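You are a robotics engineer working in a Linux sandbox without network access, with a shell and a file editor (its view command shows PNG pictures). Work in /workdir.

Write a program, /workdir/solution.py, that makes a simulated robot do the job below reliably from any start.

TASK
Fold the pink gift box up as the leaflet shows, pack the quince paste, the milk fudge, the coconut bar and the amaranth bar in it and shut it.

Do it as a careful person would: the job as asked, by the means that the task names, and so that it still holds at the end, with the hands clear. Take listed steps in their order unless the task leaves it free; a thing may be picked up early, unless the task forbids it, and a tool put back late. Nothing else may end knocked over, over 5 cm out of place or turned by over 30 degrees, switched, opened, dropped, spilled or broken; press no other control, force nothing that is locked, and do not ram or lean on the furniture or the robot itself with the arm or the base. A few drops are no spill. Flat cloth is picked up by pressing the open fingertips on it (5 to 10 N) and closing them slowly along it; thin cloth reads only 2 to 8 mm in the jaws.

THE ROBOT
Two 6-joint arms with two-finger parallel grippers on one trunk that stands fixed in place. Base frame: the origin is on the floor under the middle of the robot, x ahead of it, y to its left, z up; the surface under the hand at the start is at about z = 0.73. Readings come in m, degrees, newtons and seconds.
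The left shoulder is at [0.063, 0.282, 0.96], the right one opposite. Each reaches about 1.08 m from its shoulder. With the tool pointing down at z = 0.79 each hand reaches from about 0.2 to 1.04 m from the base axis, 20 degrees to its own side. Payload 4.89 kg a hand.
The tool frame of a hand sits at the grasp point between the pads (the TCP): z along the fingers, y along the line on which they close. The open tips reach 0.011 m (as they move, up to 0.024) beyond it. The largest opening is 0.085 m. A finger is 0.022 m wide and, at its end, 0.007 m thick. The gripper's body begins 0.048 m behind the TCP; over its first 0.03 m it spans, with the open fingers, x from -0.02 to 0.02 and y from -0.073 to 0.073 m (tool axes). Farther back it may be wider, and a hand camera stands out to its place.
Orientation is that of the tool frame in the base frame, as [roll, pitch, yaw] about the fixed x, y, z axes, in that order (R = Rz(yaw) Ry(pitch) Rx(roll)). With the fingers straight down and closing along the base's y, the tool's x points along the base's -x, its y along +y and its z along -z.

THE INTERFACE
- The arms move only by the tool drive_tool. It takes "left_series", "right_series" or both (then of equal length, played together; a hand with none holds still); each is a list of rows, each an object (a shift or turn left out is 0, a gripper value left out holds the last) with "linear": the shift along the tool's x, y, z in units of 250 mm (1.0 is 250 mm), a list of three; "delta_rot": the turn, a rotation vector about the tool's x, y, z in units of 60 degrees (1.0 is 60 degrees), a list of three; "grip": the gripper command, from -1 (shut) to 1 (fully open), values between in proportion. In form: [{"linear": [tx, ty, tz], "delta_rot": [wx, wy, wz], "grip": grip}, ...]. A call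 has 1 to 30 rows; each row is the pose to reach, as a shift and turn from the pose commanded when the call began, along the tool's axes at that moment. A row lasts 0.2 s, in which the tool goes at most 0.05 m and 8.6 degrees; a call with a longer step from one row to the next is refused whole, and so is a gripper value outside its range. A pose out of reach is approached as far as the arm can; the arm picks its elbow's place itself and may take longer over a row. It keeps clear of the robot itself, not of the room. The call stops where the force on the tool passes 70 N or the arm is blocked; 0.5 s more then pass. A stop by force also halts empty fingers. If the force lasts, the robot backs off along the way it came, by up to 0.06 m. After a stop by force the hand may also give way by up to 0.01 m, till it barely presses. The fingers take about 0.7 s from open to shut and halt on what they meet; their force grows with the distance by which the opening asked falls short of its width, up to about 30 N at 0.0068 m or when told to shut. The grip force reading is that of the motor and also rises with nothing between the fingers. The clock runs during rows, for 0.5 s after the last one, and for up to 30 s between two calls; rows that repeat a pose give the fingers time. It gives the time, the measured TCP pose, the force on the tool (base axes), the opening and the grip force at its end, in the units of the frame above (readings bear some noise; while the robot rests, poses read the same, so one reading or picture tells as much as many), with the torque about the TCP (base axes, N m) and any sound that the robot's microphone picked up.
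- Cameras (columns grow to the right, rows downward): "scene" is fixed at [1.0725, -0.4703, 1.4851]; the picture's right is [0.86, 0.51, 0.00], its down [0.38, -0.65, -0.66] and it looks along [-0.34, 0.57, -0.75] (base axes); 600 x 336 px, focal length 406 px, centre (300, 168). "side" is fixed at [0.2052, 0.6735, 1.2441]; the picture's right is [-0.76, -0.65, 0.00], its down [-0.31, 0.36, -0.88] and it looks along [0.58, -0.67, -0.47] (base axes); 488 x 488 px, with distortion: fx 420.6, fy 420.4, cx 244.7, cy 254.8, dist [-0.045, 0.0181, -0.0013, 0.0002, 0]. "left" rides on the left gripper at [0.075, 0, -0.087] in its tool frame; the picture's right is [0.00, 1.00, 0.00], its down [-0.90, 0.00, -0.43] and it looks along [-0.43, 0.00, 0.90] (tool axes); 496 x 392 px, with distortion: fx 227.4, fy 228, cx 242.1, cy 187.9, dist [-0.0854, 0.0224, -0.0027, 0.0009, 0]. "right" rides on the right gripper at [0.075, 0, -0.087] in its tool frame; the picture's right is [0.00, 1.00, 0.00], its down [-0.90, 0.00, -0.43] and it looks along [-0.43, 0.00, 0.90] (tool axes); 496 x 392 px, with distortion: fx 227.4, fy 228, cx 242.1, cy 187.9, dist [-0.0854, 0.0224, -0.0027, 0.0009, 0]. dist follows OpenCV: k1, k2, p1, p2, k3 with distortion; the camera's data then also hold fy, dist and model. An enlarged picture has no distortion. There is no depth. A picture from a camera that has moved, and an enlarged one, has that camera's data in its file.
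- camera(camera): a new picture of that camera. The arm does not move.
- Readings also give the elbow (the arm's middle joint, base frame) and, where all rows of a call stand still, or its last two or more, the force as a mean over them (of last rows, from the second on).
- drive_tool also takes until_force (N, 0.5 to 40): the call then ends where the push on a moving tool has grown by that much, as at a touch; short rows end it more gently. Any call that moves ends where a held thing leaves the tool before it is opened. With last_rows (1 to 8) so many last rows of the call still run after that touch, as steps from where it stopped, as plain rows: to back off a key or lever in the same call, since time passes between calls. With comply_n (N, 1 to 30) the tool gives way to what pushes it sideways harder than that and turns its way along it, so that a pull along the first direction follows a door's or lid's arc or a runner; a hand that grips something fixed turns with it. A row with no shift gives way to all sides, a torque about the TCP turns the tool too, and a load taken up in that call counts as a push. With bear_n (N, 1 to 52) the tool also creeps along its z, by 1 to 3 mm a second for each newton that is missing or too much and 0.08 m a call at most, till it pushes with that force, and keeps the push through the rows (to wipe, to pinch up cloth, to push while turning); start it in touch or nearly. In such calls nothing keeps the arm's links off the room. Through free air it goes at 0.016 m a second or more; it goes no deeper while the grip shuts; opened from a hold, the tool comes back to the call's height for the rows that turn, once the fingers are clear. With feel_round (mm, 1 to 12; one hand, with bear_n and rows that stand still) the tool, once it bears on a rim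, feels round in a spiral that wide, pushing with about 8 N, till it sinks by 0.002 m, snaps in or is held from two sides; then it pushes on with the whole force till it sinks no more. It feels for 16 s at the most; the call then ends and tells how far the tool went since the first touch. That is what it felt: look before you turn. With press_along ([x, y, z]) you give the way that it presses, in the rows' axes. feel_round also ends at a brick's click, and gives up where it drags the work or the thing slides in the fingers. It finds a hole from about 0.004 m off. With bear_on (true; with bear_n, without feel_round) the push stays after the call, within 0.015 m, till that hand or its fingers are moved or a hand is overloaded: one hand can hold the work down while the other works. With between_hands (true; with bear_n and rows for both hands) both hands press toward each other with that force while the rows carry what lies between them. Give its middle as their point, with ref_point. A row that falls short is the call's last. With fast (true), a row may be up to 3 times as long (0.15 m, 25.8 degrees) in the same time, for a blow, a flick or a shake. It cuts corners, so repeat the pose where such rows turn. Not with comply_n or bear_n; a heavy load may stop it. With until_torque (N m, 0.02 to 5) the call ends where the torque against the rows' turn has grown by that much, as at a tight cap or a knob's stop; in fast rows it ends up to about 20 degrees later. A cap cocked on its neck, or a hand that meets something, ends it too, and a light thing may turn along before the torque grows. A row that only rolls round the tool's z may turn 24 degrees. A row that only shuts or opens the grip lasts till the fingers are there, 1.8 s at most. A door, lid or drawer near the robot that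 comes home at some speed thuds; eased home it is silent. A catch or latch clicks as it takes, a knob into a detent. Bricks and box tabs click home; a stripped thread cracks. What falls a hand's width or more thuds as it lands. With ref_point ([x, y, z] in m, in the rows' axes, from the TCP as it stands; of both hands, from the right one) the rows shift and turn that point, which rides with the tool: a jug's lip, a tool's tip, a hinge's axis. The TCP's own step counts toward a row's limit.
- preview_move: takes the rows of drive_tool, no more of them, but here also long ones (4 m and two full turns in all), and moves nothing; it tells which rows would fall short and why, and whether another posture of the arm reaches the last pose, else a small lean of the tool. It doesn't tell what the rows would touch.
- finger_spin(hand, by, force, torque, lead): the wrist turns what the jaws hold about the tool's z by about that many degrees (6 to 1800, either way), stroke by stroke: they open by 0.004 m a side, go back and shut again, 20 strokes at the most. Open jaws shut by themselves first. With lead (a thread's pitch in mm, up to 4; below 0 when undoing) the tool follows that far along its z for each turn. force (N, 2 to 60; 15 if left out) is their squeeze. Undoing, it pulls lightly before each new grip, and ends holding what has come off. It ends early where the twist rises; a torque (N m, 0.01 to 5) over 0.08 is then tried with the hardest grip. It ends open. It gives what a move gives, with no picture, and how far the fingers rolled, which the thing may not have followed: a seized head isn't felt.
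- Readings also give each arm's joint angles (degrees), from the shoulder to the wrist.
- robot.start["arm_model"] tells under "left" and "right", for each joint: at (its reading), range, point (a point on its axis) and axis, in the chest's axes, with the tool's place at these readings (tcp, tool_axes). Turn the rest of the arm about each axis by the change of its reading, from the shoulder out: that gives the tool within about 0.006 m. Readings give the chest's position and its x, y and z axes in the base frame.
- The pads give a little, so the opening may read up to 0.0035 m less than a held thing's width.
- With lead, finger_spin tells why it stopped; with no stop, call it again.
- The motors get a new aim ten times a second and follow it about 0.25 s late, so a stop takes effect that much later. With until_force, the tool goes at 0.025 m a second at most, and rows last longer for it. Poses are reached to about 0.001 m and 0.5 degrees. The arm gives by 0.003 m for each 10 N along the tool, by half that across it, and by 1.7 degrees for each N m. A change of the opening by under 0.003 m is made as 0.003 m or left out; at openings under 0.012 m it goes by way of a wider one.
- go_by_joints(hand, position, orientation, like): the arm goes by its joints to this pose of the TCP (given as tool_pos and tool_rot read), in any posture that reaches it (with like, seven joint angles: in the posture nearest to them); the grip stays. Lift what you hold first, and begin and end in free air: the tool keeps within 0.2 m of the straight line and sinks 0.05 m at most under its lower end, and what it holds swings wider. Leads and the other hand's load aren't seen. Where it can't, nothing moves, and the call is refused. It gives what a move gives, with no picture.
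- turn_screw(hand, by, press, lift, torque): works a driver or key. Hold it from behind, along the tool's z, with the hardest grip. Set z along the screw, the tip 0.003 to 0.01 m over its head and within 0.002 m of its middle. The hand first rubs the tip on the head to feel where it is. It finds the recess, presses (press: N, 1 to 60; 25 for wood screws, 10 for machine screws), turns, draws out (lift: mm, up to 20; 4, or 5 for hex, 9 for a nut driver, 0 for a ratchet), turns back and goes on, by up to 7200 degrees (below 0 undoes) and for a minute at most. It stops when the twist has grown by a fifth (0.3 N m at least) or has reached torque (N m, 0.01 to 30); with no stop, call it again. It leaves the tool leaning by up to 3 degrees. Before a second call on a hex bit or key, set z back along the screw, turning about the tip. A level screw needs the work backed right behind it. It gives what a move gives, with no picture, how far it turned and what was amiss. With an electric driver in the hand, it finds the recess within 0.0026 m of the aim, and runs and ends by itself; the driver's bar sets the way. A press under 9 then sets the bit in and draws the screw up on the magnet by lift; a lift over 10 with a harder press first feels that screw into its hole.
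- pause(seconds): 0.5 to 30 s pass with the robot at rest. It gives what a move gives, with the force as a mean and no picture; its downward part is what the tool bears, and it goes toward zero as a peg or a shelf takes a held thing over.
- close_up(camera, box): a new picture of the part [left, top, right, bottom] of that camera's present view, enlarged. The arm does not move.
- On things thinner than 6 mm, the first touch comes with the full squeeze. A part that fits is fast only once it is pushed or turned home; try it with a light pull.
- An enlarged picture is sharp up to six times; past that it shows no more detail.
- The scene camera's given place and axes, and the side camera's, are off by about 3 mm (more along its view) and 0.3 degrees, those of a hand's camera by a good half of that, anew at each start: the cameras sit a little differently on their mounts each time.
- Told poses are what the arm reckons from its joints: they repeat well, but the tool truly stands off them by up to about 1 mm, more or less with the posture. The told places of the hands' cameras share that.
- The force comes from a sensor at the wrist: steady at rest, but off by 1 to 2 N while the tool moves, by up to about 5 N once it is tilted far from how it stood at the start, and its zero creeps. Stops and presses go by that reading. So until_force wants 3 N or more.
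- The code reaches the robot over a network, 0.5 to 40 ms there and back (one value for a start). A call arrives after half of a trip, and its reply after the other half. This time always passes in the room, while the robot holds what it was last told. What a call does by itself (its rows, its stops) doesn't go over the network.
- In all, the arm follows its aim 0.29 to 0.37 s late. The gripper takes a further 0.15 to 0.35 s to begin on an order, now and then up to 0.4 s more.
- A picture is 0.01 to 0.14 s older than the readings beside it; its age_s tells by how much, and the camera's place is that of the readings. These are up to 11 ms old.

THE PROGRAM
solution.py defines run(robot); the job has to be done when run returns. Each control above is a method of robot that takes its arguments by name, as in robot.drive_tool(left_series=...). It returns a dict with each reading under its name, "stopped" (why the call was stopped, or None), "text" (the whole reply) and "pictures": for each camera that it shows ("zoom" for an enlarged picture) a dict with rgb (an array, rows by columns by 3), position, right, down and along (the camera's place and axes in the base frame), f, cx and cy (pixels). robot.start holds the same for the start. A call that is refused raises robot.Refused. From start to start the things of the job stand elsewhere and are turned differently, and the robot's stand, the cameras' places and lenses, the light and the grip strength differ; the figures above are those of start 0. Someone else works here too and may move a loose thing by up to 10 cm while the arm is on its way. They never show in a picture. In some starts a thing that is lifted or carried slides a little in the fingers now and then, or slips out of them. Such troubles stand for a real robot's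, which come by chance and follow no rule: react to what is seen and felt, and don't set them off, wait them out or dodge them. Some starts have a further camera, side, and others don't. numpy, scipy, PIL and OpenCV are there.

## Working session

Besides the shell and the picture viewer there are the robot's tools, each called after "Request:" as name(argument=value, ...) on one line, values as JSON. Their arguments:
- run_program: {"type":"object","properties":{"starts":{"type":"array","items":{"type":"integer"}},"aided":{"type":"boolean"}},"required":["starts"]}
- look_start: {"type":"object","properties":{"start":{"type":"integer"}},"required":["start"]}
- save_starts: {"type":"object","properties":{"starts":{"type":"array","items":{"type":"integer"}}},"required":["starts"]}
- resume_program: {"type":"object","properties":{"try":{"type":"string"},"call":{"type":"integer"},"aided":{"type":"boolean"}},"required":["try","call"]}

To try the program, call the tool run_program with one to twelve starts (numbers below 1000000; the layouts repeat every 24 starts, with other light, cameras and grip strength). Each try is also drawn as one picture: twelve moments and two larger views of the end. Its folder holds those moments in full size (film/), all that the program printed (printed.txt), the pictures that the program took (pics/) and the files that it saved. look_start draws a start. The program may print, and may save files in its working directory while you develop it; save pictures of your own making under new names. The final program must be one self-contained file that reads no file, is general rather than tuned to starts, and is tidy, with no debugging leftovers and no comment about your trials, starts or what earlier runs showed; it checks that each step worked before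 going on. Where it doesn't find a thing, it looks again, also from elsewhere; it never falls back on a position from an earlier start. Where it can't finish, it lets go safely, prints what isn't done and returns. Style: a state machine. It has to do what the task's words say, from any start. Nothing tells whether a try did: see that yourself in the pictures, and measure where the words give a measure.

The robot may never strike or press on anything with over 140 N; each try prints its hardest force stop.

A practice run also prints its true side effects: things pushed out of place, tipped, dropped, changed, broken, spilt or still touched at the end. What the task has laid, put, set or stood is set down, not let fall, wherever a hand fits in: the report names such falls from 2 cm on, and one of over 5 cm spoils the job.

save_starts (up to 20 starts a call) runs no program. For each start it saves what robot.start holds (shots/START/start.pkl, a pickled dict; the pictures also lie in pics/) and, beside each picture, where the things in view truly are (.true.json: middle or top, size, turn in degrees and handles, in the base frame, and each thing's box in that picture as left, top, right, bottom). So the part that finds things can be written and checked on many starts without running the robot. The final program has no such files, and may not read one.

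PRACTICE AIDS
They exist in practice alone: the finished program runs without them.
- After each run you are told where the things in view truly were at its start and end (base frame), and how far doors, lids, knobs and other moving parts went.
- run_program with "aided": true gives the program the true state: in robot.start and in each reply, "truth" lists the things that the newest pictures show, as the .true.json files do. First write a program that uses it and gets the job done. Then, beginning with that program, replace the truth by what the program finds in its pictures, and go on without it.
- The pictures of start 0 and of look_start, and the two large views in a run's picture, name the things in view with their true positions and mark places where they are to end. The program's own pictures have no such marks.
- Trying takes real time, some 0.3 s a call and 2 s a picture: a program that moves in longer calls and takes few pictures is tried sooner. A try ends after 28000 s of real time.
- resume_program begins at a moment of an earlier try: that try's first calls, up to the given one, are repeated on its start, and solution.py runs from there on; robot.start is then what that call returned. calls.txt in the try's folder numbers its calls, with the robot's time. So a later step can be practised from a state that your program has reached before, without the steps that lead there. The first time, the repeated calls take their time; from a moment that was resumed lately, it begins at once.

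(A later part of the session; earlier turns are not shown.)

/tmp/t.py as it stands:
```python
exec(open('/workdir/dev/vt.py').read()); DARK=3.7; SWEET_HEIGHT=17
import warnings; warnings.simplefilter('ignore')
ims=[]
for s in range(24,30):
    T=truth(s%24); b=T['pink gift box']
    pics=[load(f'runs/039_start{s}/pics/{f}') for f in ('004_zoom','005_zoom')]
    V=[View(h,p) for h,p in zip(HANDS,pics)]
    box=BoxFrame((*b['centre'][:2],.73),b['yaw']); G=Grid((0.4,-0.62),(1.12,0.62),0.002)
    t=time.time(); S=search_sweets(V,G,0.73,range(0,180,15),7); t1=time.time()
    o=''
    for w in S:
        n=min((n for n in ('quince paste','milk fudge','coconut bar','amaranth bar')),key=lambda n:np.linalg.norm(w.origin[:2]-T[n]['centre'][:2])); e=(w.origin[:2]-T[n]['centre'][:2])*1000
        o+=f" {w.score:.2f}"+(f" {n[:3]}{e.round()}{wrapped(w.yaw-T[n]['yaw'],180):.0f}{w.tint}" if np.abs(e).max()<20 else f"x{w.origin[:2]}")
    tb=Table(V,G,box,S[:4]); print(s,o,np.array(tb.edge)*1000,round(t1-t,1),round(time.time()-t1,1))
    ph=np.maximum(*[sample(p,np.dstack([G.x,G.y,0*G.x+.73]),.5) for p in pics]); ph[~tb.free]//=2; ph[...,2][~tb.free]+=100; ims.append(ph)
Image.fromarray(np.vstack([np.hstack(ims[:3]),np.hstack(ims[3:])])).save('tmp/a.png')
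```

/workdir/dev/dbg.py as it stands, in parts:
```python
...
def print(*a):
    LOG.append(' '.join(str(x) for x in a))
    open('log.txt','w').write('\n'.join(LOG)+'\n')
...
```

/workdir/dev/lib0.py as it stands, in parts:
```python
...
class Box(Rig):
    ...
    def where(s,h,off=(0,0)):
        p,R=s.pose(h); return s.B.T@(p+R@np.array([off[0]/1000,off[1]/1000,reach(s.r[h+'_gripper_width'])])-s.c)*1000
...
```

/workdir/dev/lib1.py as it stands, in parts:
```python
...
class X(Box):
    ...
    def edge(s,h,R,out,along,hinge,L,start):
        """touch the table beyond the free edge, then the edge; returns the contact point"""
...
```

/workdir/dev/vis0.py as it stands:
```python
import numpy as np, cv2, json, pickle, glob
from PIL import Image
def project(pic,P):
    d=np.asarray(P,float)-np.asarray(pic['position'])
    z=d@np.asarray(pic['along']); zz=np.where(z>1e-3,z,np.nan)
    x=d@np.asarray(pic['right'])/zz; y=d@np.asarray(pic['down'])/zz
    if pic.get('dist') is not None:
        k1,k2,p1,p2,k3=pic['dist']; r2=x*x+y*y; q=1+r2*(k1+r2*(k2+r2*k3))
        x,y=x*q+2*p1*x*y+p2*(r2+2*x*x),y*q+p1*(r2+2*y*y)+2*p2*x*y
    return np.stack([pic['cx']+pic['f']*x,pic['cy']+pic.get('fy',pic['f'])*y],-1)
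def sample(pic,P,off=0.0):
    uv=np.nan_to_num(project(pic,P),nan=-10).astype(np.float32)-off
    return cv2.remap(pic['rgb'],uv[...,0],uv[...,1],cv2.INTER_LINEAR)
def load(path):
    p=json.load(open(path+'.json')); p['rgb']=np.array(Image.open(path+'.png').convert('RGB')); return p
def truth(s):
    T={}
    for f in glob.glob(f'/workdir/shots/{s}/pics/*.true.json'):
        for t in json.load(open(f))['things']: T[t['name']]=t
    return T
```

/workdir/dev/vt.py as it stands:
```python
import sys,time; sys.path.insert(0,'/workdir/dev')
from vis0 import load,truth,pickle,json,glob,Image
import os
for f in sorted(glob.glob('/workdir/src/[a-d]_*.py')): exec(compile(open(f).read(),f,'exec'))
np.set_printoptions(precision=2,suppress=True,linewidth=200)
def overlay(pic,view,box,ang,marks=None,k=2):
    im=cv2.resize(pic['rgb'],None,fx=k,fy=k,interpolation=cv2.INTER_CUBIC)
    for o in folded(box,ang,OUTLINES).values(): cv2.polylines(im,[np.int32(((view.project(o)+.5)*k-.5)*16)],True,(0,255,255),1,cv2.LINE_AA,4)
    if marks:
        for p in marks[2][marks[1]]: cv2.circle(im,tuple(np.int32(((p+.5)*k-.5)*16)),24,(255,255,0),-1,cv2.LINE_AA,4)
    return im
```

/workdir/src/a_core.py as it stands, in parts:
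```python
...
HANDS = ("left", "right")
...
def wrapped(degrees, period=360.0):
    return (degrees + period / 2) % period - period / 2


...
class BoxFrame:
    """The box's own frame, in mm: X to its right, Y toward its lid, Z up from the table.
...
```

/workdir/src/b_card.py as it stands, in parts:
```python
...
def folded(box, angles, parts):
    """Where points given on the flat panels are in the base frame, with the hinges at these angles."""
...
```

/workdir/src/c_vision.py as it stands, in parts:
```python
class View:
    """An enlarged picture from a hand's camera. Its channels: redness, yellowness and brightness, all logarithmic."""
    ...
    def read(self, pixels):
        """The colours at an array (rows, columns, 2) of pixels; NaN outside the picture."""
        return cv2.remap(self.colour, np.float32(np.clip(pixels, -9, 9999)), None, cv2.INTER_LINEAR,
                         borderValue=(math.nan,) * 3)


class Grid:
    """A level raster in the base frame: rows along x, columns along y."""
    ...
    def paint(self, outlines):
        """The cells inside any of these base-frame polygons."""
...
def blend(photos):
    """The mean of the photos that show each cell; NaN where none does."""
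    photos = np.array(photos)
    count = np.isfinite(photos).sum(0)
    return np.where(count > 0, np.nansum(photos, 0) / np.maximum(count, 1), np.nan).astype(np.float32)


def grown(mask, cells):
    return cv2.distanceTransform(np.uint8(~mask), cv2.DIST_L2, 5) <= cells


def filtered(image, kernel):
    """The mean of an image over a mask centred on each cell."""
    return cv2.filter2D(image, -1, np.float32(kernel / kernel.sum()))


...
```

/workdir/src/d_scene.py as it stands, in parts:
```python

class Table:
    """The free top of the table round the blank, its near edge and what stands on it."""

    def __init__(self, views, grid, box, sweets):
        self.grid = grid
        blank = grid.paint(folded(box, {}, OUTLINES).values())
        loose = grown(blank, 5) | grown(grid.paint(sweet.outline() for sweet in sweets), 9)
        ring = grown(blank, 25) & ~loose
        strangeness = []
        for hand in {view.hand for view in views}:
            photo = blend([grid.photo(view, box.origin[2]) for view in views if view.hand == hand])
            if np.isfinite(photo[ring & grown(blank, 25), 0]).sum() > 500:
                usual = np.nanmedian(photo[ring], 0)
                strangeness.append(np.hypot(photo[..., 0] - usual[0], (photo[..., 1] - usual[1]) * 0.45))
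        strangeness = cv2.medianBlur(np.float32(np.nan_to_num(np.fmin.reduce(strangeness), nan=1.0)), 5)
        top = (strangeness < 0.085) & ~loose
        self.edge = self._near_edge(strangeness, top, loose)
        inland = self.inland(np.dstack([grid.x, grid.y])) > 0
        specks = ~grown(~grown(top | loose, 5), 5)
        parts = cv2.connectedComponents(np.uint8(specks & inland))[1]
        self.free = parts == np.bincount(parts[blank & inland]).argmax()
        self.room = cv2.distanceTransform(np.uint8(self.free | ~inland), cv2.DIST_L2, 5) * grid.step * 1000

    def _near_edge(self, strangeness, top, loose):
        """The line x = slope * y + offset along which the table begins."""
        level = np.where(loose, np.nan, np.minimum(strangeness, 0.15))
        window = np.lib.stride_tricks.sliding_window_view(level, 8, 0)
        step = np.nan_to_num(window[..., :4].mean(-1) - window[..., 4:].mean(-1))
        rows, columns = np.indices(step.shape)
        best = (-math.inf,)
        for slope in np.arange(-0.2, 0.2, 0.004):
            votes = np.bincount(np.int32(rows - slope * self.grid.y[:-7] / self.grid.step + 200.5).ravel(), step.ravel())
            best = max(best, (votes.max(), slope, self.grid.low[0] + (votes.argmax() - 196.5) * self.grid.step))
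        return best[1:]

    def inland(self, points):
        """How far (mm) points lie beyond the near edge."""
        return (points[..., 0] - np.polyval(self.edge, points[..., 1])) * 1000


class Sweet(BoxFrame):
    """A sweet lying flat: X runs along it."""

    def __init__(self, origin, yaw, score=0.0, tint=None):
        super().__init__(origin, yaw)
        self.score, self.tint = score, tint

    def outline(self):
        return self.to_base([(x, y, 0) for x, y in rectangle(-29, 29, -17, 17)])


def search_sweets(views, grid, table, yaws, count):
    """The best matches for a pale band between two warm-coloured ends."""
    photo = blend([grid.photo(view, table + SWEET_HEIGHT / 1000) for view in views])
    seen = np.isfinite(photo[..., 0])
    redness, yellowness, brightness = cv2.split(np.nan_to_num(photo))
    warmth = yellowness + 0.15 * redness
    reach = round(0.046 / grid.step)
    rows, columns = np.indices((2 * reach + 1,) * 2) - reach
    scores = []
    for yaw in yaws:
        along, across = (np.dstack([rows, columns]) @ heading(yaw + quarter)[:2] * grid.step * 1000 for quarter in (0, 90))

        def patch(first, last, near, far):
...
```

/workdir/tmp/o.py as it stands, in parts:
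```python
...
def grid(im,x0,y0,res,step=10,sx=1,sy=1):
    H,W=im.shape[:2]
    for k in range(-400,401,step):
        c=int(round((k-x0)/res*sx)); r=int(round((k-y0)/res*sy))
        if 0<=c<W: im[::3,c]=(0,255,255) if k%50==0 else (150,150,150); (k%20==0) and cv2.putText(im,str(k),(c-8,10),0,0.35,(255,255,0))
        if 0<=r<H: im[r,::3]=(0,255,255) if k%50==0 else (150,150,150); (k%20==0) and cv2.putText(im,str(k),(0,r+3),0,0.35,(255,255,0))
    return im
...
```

View /workdir/tmp/a.png

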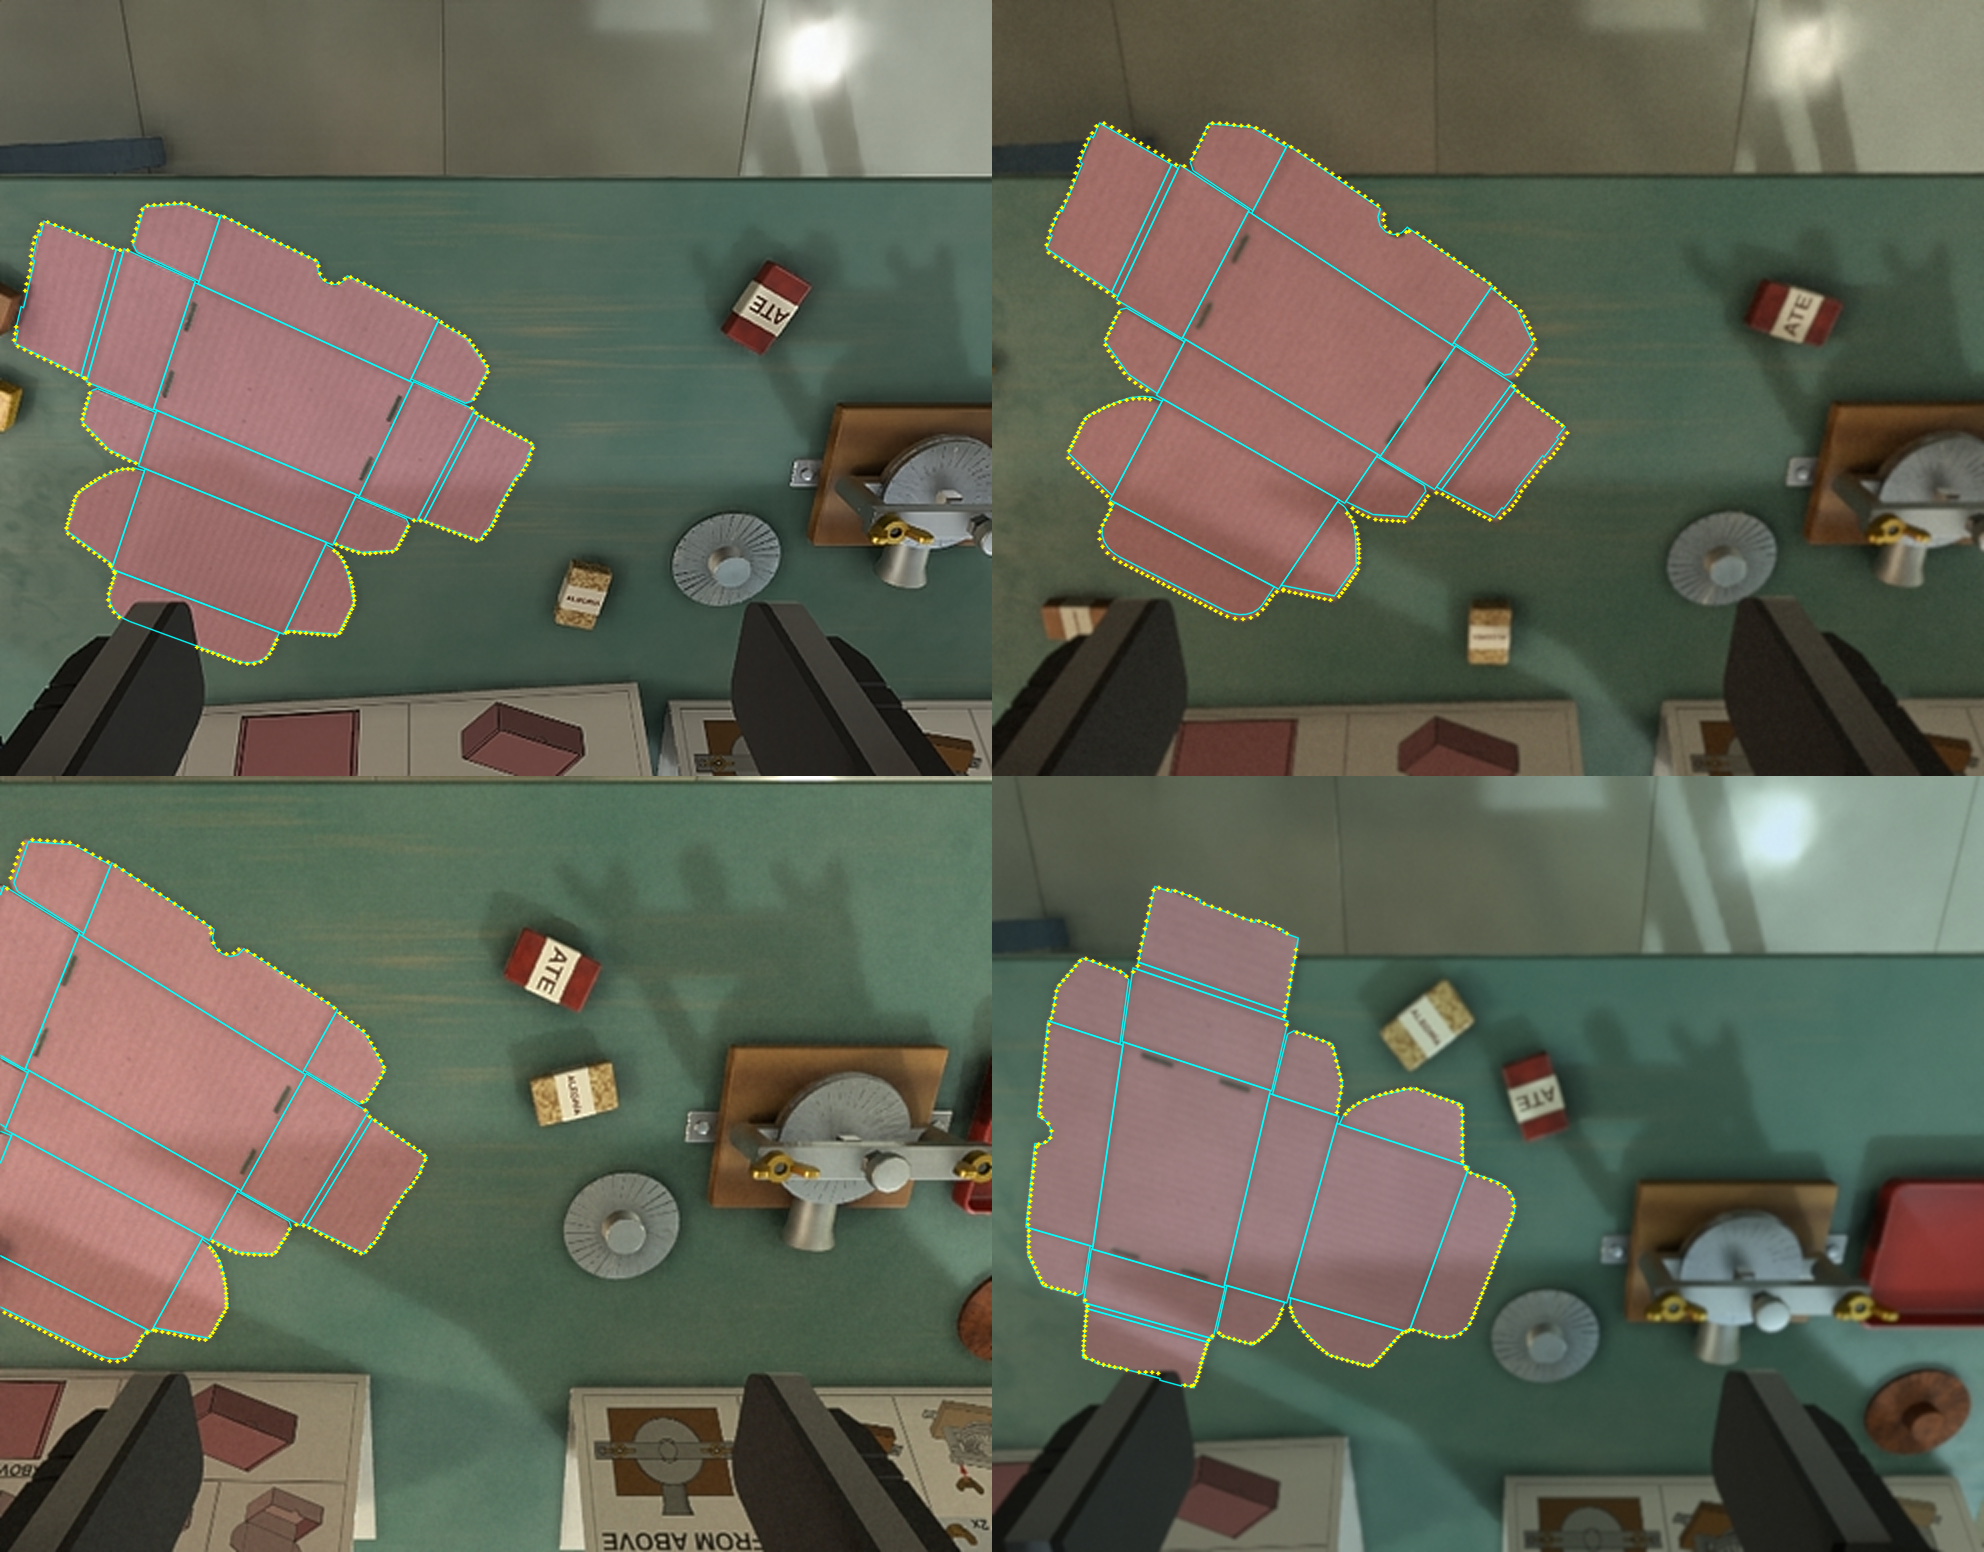

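```bash
cd /workdir; sed -i 's/from vis0 import load,truth/from vis0 import sample,load,truth/' dev/vt.py; python3 /tmp/t.py
```

```text
24  0.83 coc[-4.  6.]-4[0.19 0.91] 0.61 mil[-4.  4.]2[0.31 0.44] 0.58 qui[-2. -4.]-2[0.67 0.34] 0.43 ama[-4. -5.]-2[0.12 0.31] 0.24x[0.88 0.59] 0.18x[0.85 0.5 ] 0.14x[1.12 0.45] [  0. 617.] 1.7 0.2
25  0.88 coc[0. 1.]-5[0.22 1.03] 0.56 qui[-2. -2.]0[0.62 0.31] 0.45 mil[-3. -2.]2[0.22 0.29] 0.32 ama[-1. -3.]2[0.09 0.24] 0.24x[0.88 0.59] 0.17x[0.85 0.5 ] 0.12x[0.92 0.57] [ -8. 619.] 1.6 0.2
26  0.93 coc[-2.  5.]3[0.23 1.07] 0.56 qui[ 0. -1.]-3[0.6  0.33] 0.50 mil[-2.  3.]0[0.26 0.33] 0.47 ama[-1.  0.]5[0.13 0.33] 0.26x[0.83 0.59] 0.19x[0.8 0.5] 0.18x[1.07 0.62] [  4. 569.] 1.7 0.2
27  0.85 coc[-1.  3.]-5[0.22 0.96] 0.71 qui[0. 1.]-6[0.77 0.48] 0.51 mil[-1.  0.]-1[0.3 0.4] 0.50 ama[-1. -1.]1[0.12 0.34] 0.30x[0.72 0.55] 0.24x[0.76 0.55] 0.22x[0.75 0.41] [ -4. 521.] 2.2 0.3
28  0.90 coc[-1.  2.]1[0.21 1.01] 0.61 qui[-1. -3.]-5[0.69 0.38] 0.48 mil[-2.  2.]-7[0.27 0.35] 0.41 ama[-3. -1.]3[0.11 0.29] 0.21x[0.88 0.59] 0.19x[0.85 0.5 ] 0.12x[ 0.82 -0.2 ] [  0. 619.] 2.3 0.3
29  0.86 coc[-1.  1.]-6[0.21 0.98] 0.62 qui[-1.  2.]-4[0.72 0.38] 0.52 mil[-3.  0.]1[0.29 0.37] 0.46 ama[1. 1.]8[0.13 0.35] 0.24x[0.84 0.5 ] 0.22x[0.87 0.54] 0.21x[0.89 0.49] [  0. 619.] 2.0 0.3
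```

View /workdir/tmp/a.png

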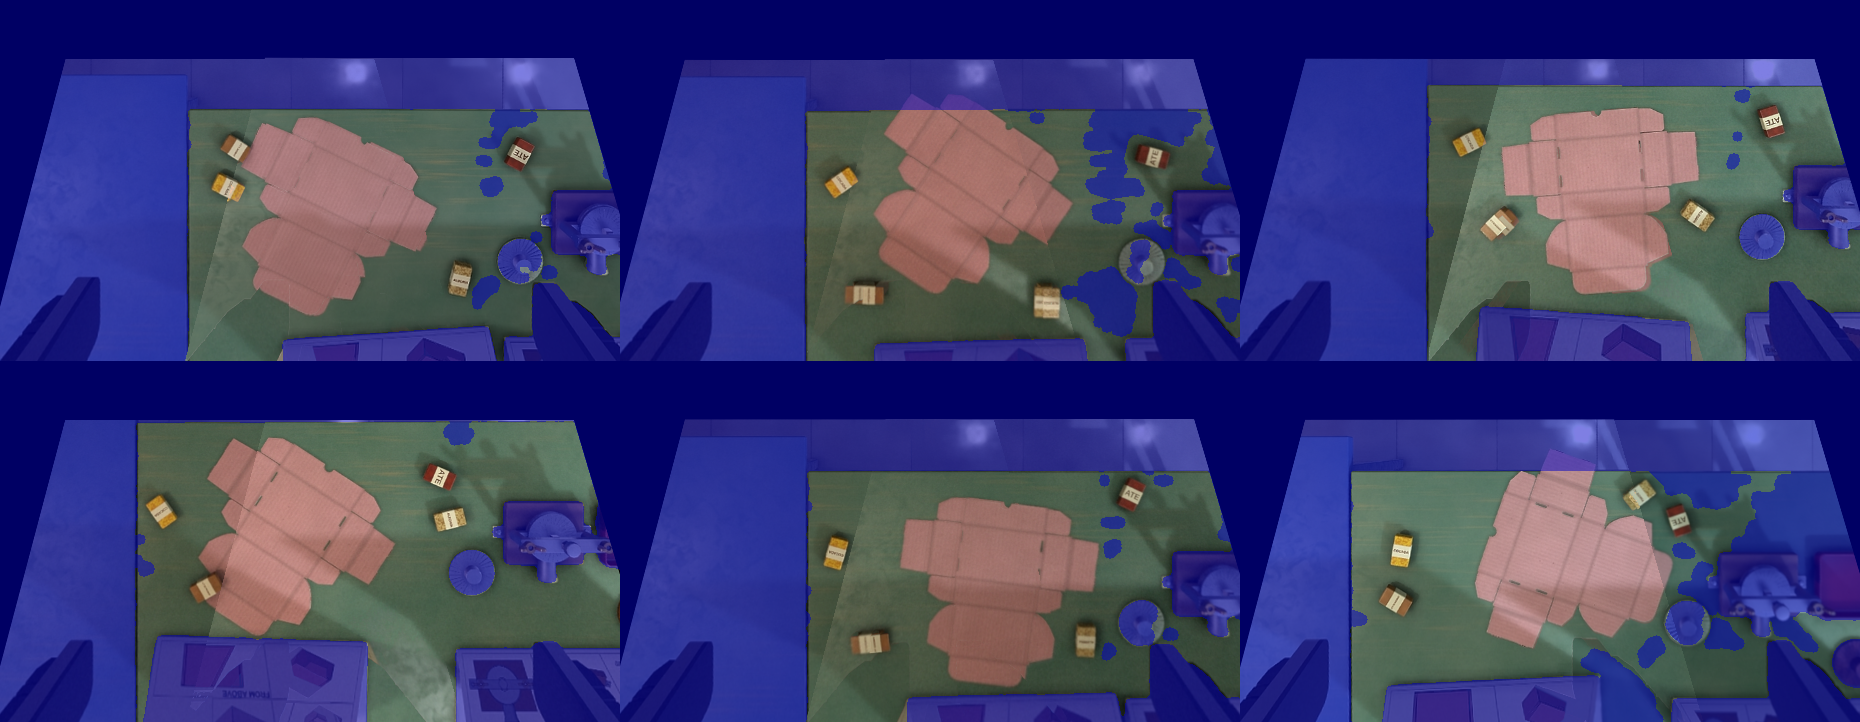

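```bash
cd /workdir; python3 - <<'E'
s=open('src/d_scene.py').read()
i=s.index('class Sweet(')
s='''

class Table:
    """The table round the blank: its near edge and where its top is bare."""

    def __init__(self, views, grid, box):
        self.grid = grid
        card = grown(grid.paint(folded(box, {}, OUTLINES).values()), 4)
        photos = [blend([grid.photo(view, box.origin[2]) for view in views if view.hand == hand]) for hand in HANDS]
        tints = [cv2.medianBlur(np.nan_to_num(photo, nan=9.0), 5)[..., :2] * np.float32([1.0, 0.45]) for photo in photos]
        ring = grown(card, 20) & ~card
        tints = [tint - np.median(tint[seen], 0) for tint in tints if (seen := ring & (tint[..., 0] < 5)).sum() > 500]
        self.edge = self._near_edge(np.where(card, np.nan, np.min([np.linalg.norm(tint, axis=2) for tint in tints], 0)))
        self.behind_edge = self.inland(np.dstack([grid.x, grid.y])) > 0
        bare = np.any([self._like_table(tint, self.behind_edge & ~card) for tint in tints], 0)
        parts = cv2.connectedComponents(np.uint8(~grown(~grown(bare | card, 3), 3) & self.behind_edge))[1]
        self.bare = parts == np.bincount(parts[card & self.behind_edge]).argmax()

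    def _near_edge(self, strangeness):
        """The line x = slope * y + offset along which the table's colour begins."""
        window = np.lib.stride_tricks.sliding_window_view(np.minimum(strangeness, 0.15), 8, 0)
        step = np.nan_to_num(window[..., :4].mean(-1) - window[..., 4:].mean(-1)) * (strangeness[:-7] < 3)
        rows = np.indices(step.shape)[0]
        best = (-math.inf,)
        for slope in np.arange(-0.2, 0.2, 0.002):
            votes = np.bincount(np.int32(rows - slope * self.grid.y[:-7] / self.grid.step + 200.5).ravel(), step.ravel())
            best = max(best, (votes.max(), slope, self.grid.low[0] + (votes.argmax() - 196.5) * self.grid.step))
        return best[1:]

    @staticmethod
    def _like_table(tint, candidates):
        """Follows the table's tint as it changes slowly with the light."""
        usual = 0.0
        for _ in range(6):
            like = candidates & (np.linalg.norm(tint - usual, axis=2) < 0.085)
            weight = np.float32(like)[..., None]
            usual = cv2.GaussianBlur(tint * weight, (0, 0), 20) / (cv2.GaussianBlur(weight, (0, 0), 20)[..., None] + 1e-4)
        return like

    def inland(self, points):
        """How far (mm) base-frame points lie behind the near edge."""
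        return (points[..., 0] - np.polyval(self.edge, points[..., 1])) * 1000

    def open_ground(self):
        """Where something of a sweet's size has mostly bare table round it."""
        distance = np.hypot(*(np.indices((49, 49)) - 24)) * self.grid.step
        return self.behind_edge & (filtered(np.float32(self.bare | ~self.behind_edge), abs(distance - 0.041) < 0.006) > 0.55)


'''+s[i:]
s=s.replace('''def search_sweets(views, grid, table, yaws, count):
    """The best matches for a pale band between two warm-coloured ends."""
    photo = blend([grid.photo(view, table + SWEET_HEIGHT / 1000) for view in views])
    seen = np.isfinite(photo[..., 0])
''','''def search_sweets(views, grid, table, yaws, count, allowed=True):
    """The best matches for a pale band between two warm-coloured ends."""
    photo = np.full((*grid.x.shape, 3), np.nan, np.float32)
    nearest = np.full(grid.x.shape, np.inf)
    for view in views:
        part = grid.photo(view, table + SWEET_HEIGHT / 1000)
        distance = np.hypot(grid.x - view.position[0], grid.y - view.position[1]) + ~(part[..., 2] > DARK)
        better = np.isfinite(part[..., 0]) & (distance < nearest)
        photo[better], nearest[better] = part[better], distance[better]
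    seen = np.isfinite(nearest) & allowed
''')
open('src/d_scene.py','w').write(s)
E
cat > /tmp/t.py <<'E'
exec(open('/workdir/dev/vt.py').read()); DARK=3.5; SWEET_HEIGHT=17
import warnings; warnings.simplefilter('ignore')
ims=[]
for s in range(24,30):
    T=truth(s%24); b=T['pink gift box']
    pics=[load(f'runs/039_start{s}/pics/{f}') for f in ('004_zoom','005_zoom')]
    V=[View(h,p) for h,p in zip(HANDS,pics)]
    box=BoxFrame((*b['centre'][:2],.73),b['yaw']); G=Grid((0.4,-0.62),(1.12,0.62),0.002)
    t=time.time(); tb=Table(V,G,box); t1=time.time(); S=search_sweets(V,G,0.73,range(0,180,15),6,tb.open_ground()); 
    o=''
    for w in S:
        n=min((n for n in ('quince paste','milk fudge','coconut bar','amaranth bar')),key=lambda n:np.linalg.norm(w.origin[:2]-T[n]['centre'][:2])); e=(w.origin[:2]-T[n]['centre'][:2])*1000
        o+=f" {w.score:.2f}"+(f" {n[:3]}{e.round()}{wrapped(w.yaw-T[n]['yaw'],180):.0f}{w.tint}" if np.abs(e).max()<20 else f"x{w.origin[:2]}")
    print(s,o,np.array(tb.edge)*1000,round(t1-t,1),round(time.time()-t1,1))
    ph=np.maximum(*[sample(p,np.dstack([G.x,G.y,0*G.x+.73]),.5) for p in pics]); ph[~tb.bare]//=2; ph[...,2][~tb.bare]+=100; ims.append(ph)
Image.fromarray(np.vstack([np.hstack(ims[:3]),np.hstack(ims[3:])])).save('tmp/a.png')
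E
python3 /tmp/t.py
```

```text
24  0.87 coc[-4.  4.]-4[0.21 0.99] 0.62 mil[-4.  4.]2[0.32 0.45] 0.58 qui[-2. -4.]-2[0.67 0.34] 0.43 ama[-4. -5.]-2[0.12 0.31] 0.07x[0.88 0.4 ] 0.07x[ 0.67 -0.23] [  2. 617.] 0.9 2.1
25  0.88 coc[0. 1.]-5[0.22 1.03] 0.56 qui[-2. -2.]0[0.62 0.31] 0.55 mil[1. 0.]2[0.3  0.41] 0.42 ama[-1. -3.]2[0.12 0.32] 0.09x[0.88 0.42] 0.09x[0.9  0.38] [ -8. 619.] 0.9 1.8
26  0.93 coc[-2.  5.]3[0.23 1.07] 0.59 mil[-2.  3.]0[0.31 0.42] 0.56 qui[ 0. -1.]-3[0.6  0.33] 0.47 ama[-1.  0.]5[0.13 0.33] 0.09x[0.84 0.41] 0.08x[ 0.58 -0.23] [  4. 569.] 0.7 1.5
27  0.85 coc[-1.  3.]-5[0.22 0.96] 0.71 qui[0. 1.]-6[0.77 0.48] 0.51 mil[-1.  0.]-1[0.3 0.4] 0.50 ama[-1. -1.]1[0.12 0.34] 0.12x[0.67 0.53] 0.09x[0.64 0.3 ] [  0. 525.] 0.7 1.5
28  0.90 coc[-1.  2.]1[0.21 1.01] 0.61 qui[-1. -3.]-5[0.69 0.38] 0.57 mil[-2.  4.]-7[0.31 0.44] 0.41 ama[-3. -1.]3[0.11 0.29] 0.12x[ 0.82 -0.2 ] 0.09x[0.8  0.51] [  0. 619.] 0.9 2.0
29  0.86 coc[-1.  1.]-6[0.21 0.98] 0.62 qui[-1.  2.]-4[0.72 0.38] 0.52 mil[-3.  0.]1[0.29 0.37] 0.48 ama[1. 1.]-7[0.12 0.35] 0.16x[ 0.82 -0.31] 0.12x[0.79 0.55] [ -2. 619.] 0.8 2.0
```

View /workdir/tmp/a.png

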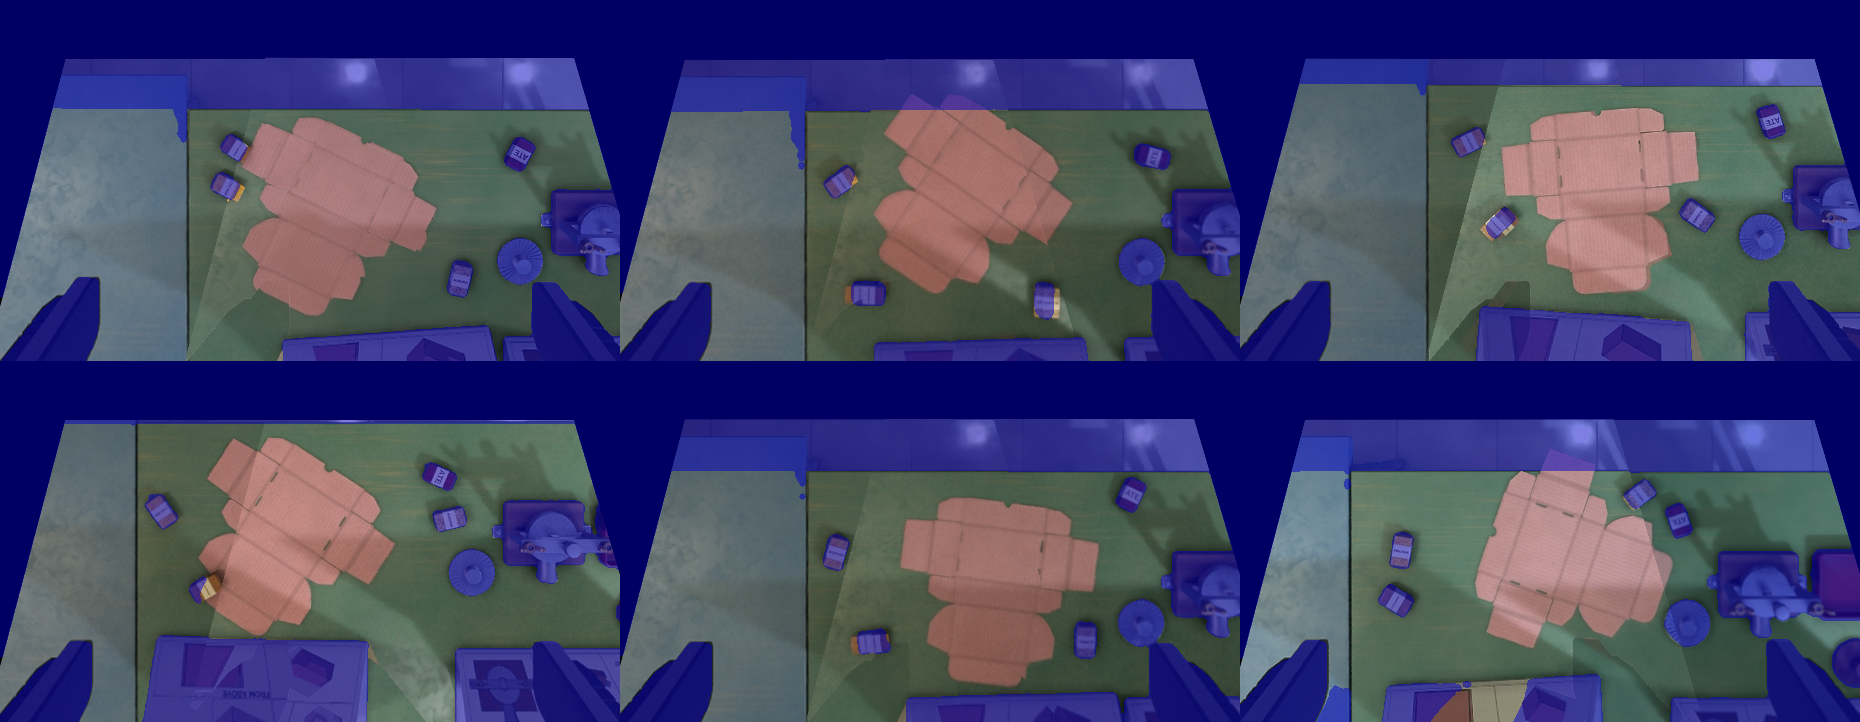

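```bash
cd /workdir; cat > /tmp/t2.py <<'E'
exec(open('/workdir/dev/vt.py').read()); DARK=3.5; SWEET_HEIGHT=17
import warnings; warnings.simplefilter('ignore')
for s in range(24,30):
    T=truth(s%24); b=T['pink gift box']
    pics=[load(f'runs/039_start{s}/pics/{f}') for f in ('004_zoom','005_zoom')]
    V=[View(h,p) for h,p in zip(HANDS,pics)]
    box=BoxFrame((*b['centre'][:2],.73),b['yaw']); G=Grid((0.4,-0.62),(1.12,0.62),0.002)
    tb=Table(V,G,box); xe=tb.edge[1]; ye={24:-.239,25:-.239,26:-.239,27:-.339,28:-.239,29:-.389}[s]
    card=grown(G.paint(folded(box,{},OUTLINES).values()),4); ring=grown(card,20)&~card
    for v in V:
        ph=cv2.medianBlur(np.nan_to_num(G.photo(v,.73),nan=9.),5); ok=ph[...,0]<5; m=np.median(ph[ring&ok],0); d=ph-m; o=f'{s} {v.hand[0]}'
        for n,M in (('tab',~grown(~tb.bare,6)&~card&(G.y>ye+.01)&(G.x<xe+.4)),('blue',(G.y<ye-.015)&(G.x>xe)&(G.x<.95)),('floor',(G.x<xe-.01)&(G.y>ye+.05)&~card),('disc',np.hypot(G.x-xe-.3,G.y-ye-.66)<.035)):
            if (M&ok).sum()>50: o+=f" {n} u{np.percentile(d[M&ok][:,0],[1,50,99])} v{np.percentile(d[M&ok][:,1],[1,50,99])}"
        print(o.replace('  ',' '))
E
python3 /tmp/t2.py
```

```text
24 l tab u[-0.11 -0.04 0.15] v[-0.09 -0.03 0.05] floor u[0.01 0.17 0.21] v[-0.2  0.09 0.13] disc u[0.06 0.11 0.21] v[-0.12 -0.06 0.08]
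24 r tab u[-0.07 -0.  0.22] v[-0.05 -0.  0.07] blue u[-0.01 0.04 0.09] v[-0.3 -0.23 -0.17] floor u[0.18 0.2 0.24] v[-0.04 0.11 0.13]
25 l tab u[-0.13 -0.06 0.11] v[-0.11 -0.04 0.05] floor u[0.06 0.16 0.21] v[-0.1  0.09 0.12] disc u[0.03 0.07 0.18] v[-0.17 -0.11 0.06]
25 r tab u[-0.05 -0.01 0.21] v[-0.08 -0.01 0.06] blue u[-0.03 0.03 0.09] v[-0.31 -0.23 -0.17] floor u[0.14 0.18 0.23] v[-0.04 0.09 0.12]
26 l tab u[-0.09 -0.03 0.1 ] v[-0.08 -0.02 0.06] floor u[0.14 0.2 0.22] v[-0.07 0.12 0.15] disc u[0.08 0.12 0.22] v[-0.1 -0.05 0.1 ]
26 r tab u[-0.05 0.  0.08] v[-0.08 0.02 0.09] blue u[-0.01 0.05 0.11] v[-0.28 -0.2 -0.12] floor u[0.18 0.2 0.22] v[-0.04 0.13 0.15]
27 l tab u[-0.09 -0.03 0.06] v[-0.08 -0.02 0.05] disc u[0.12 0.15 0.23] v[-0.07 -0.02 0.1 ]
27 r tab u[-0.06 -0.  0.09] v[-0.09 -0.  0.08] blue u[-0.01 0.07 0.12] v[-0.29 -0.19 -0.12]
28 l tab u[-0.1 -0.03 0.18] v[-0.09 -0.02 0.08] floor u[0.02 0.18 0.21] v[-0.19 0.09 0.13] disc u[0.04 0.11 0.22] v[-0.16 -0.07 0.08]
28 r tab u[-0.07 0.  0.08] v[-0.04 0.01 0.08] blue u[-0.  0.05 0.11] v[-0.28 -0.21 -0.14] floor u[0.16 0.2 0.22] v[-0.03 0.11 0.14]
29 l tab u[-0.13 -0.07 0.2 ] v[-0.11 -0.04 0.08] floor u[0.11 0.16 0.22] v[-0.12 0.1  0.14] disc u[0.07 0.13 0.2 ] v[-0.12 -0.03 0.07]
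29 r tab u[-0.09 -0.  0.22] v[-0.06 0.01 0.08] blue u[-0.01 0.06 0.12] v[-0.29 -0.2 -0.12] floor u[0.1 0.2 0.25] v[-0.08 0.11 0.14] disc u[0.05 0.07 0.09] v[-0.17 -0.14 -0.12]
```

```bash
cd /workdir; python3 - <<'E'
s=open('src/d_scene.py').read()
i=s.index('        photos = [blend('); j=s.index('        parts = cv2.conn')
s=s[:i]+'''        strangeness = np.min([self._strangeness([view for view in views if view.hand == hand], box, card)
                              for hand in HANDS], 0)
        self.edge = self._near_edge(np.where(card, np.nan, strangeness))
        self.behind_edge = self.inland(np.dstack([grid.x, grid.y])) > 0
        bare = strangeness < 0.09
'''+s[j:]
i=s.index('    @staticmethod'); j=s.index('    def inland')
s=s[:i]+s[j:]
s=s.replace('''    def _near_edge(self''','''    def _strangeness(self, views, box, card):
        """How far each cell's tint is from that of the table next to the blank. Warm or cool light counts for less."""
        photo = cv2.medianBlur(np.nan_to_num(blend([self.grid.photo(view, box.origin[2]) for view in views]), nan=9.0), 5)
        ring = grown(card, 20) & ~card & (photo[..., 2] < 9)
        if ring.sum() < 500:
            return np.full(card.shape, 9.0)
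        redder, yellower, _ = cv2.split(photo - np.median(photo[ring], 0))
        return np.hypot(np.maximum(redder, -0.45 * redder), yellower - 0.7 * redder)

    def _near_edge(self''')
open('src/d_scene.py','w').write(s)
E
python3 /tmp/t.py | sed 's/.*\]\( \[.*\)$/\1/'
```

```text
 [  2. 617.] 0.4 1.6
 [ -8. 619.] 0.3 1.5
 [  4. 569.] 0.4 1.5
 [  0. 525.] 0.4 1.5
 [  0. 619.] 0.4 1.5
 [  0. 619.] 0.4 1.5
```

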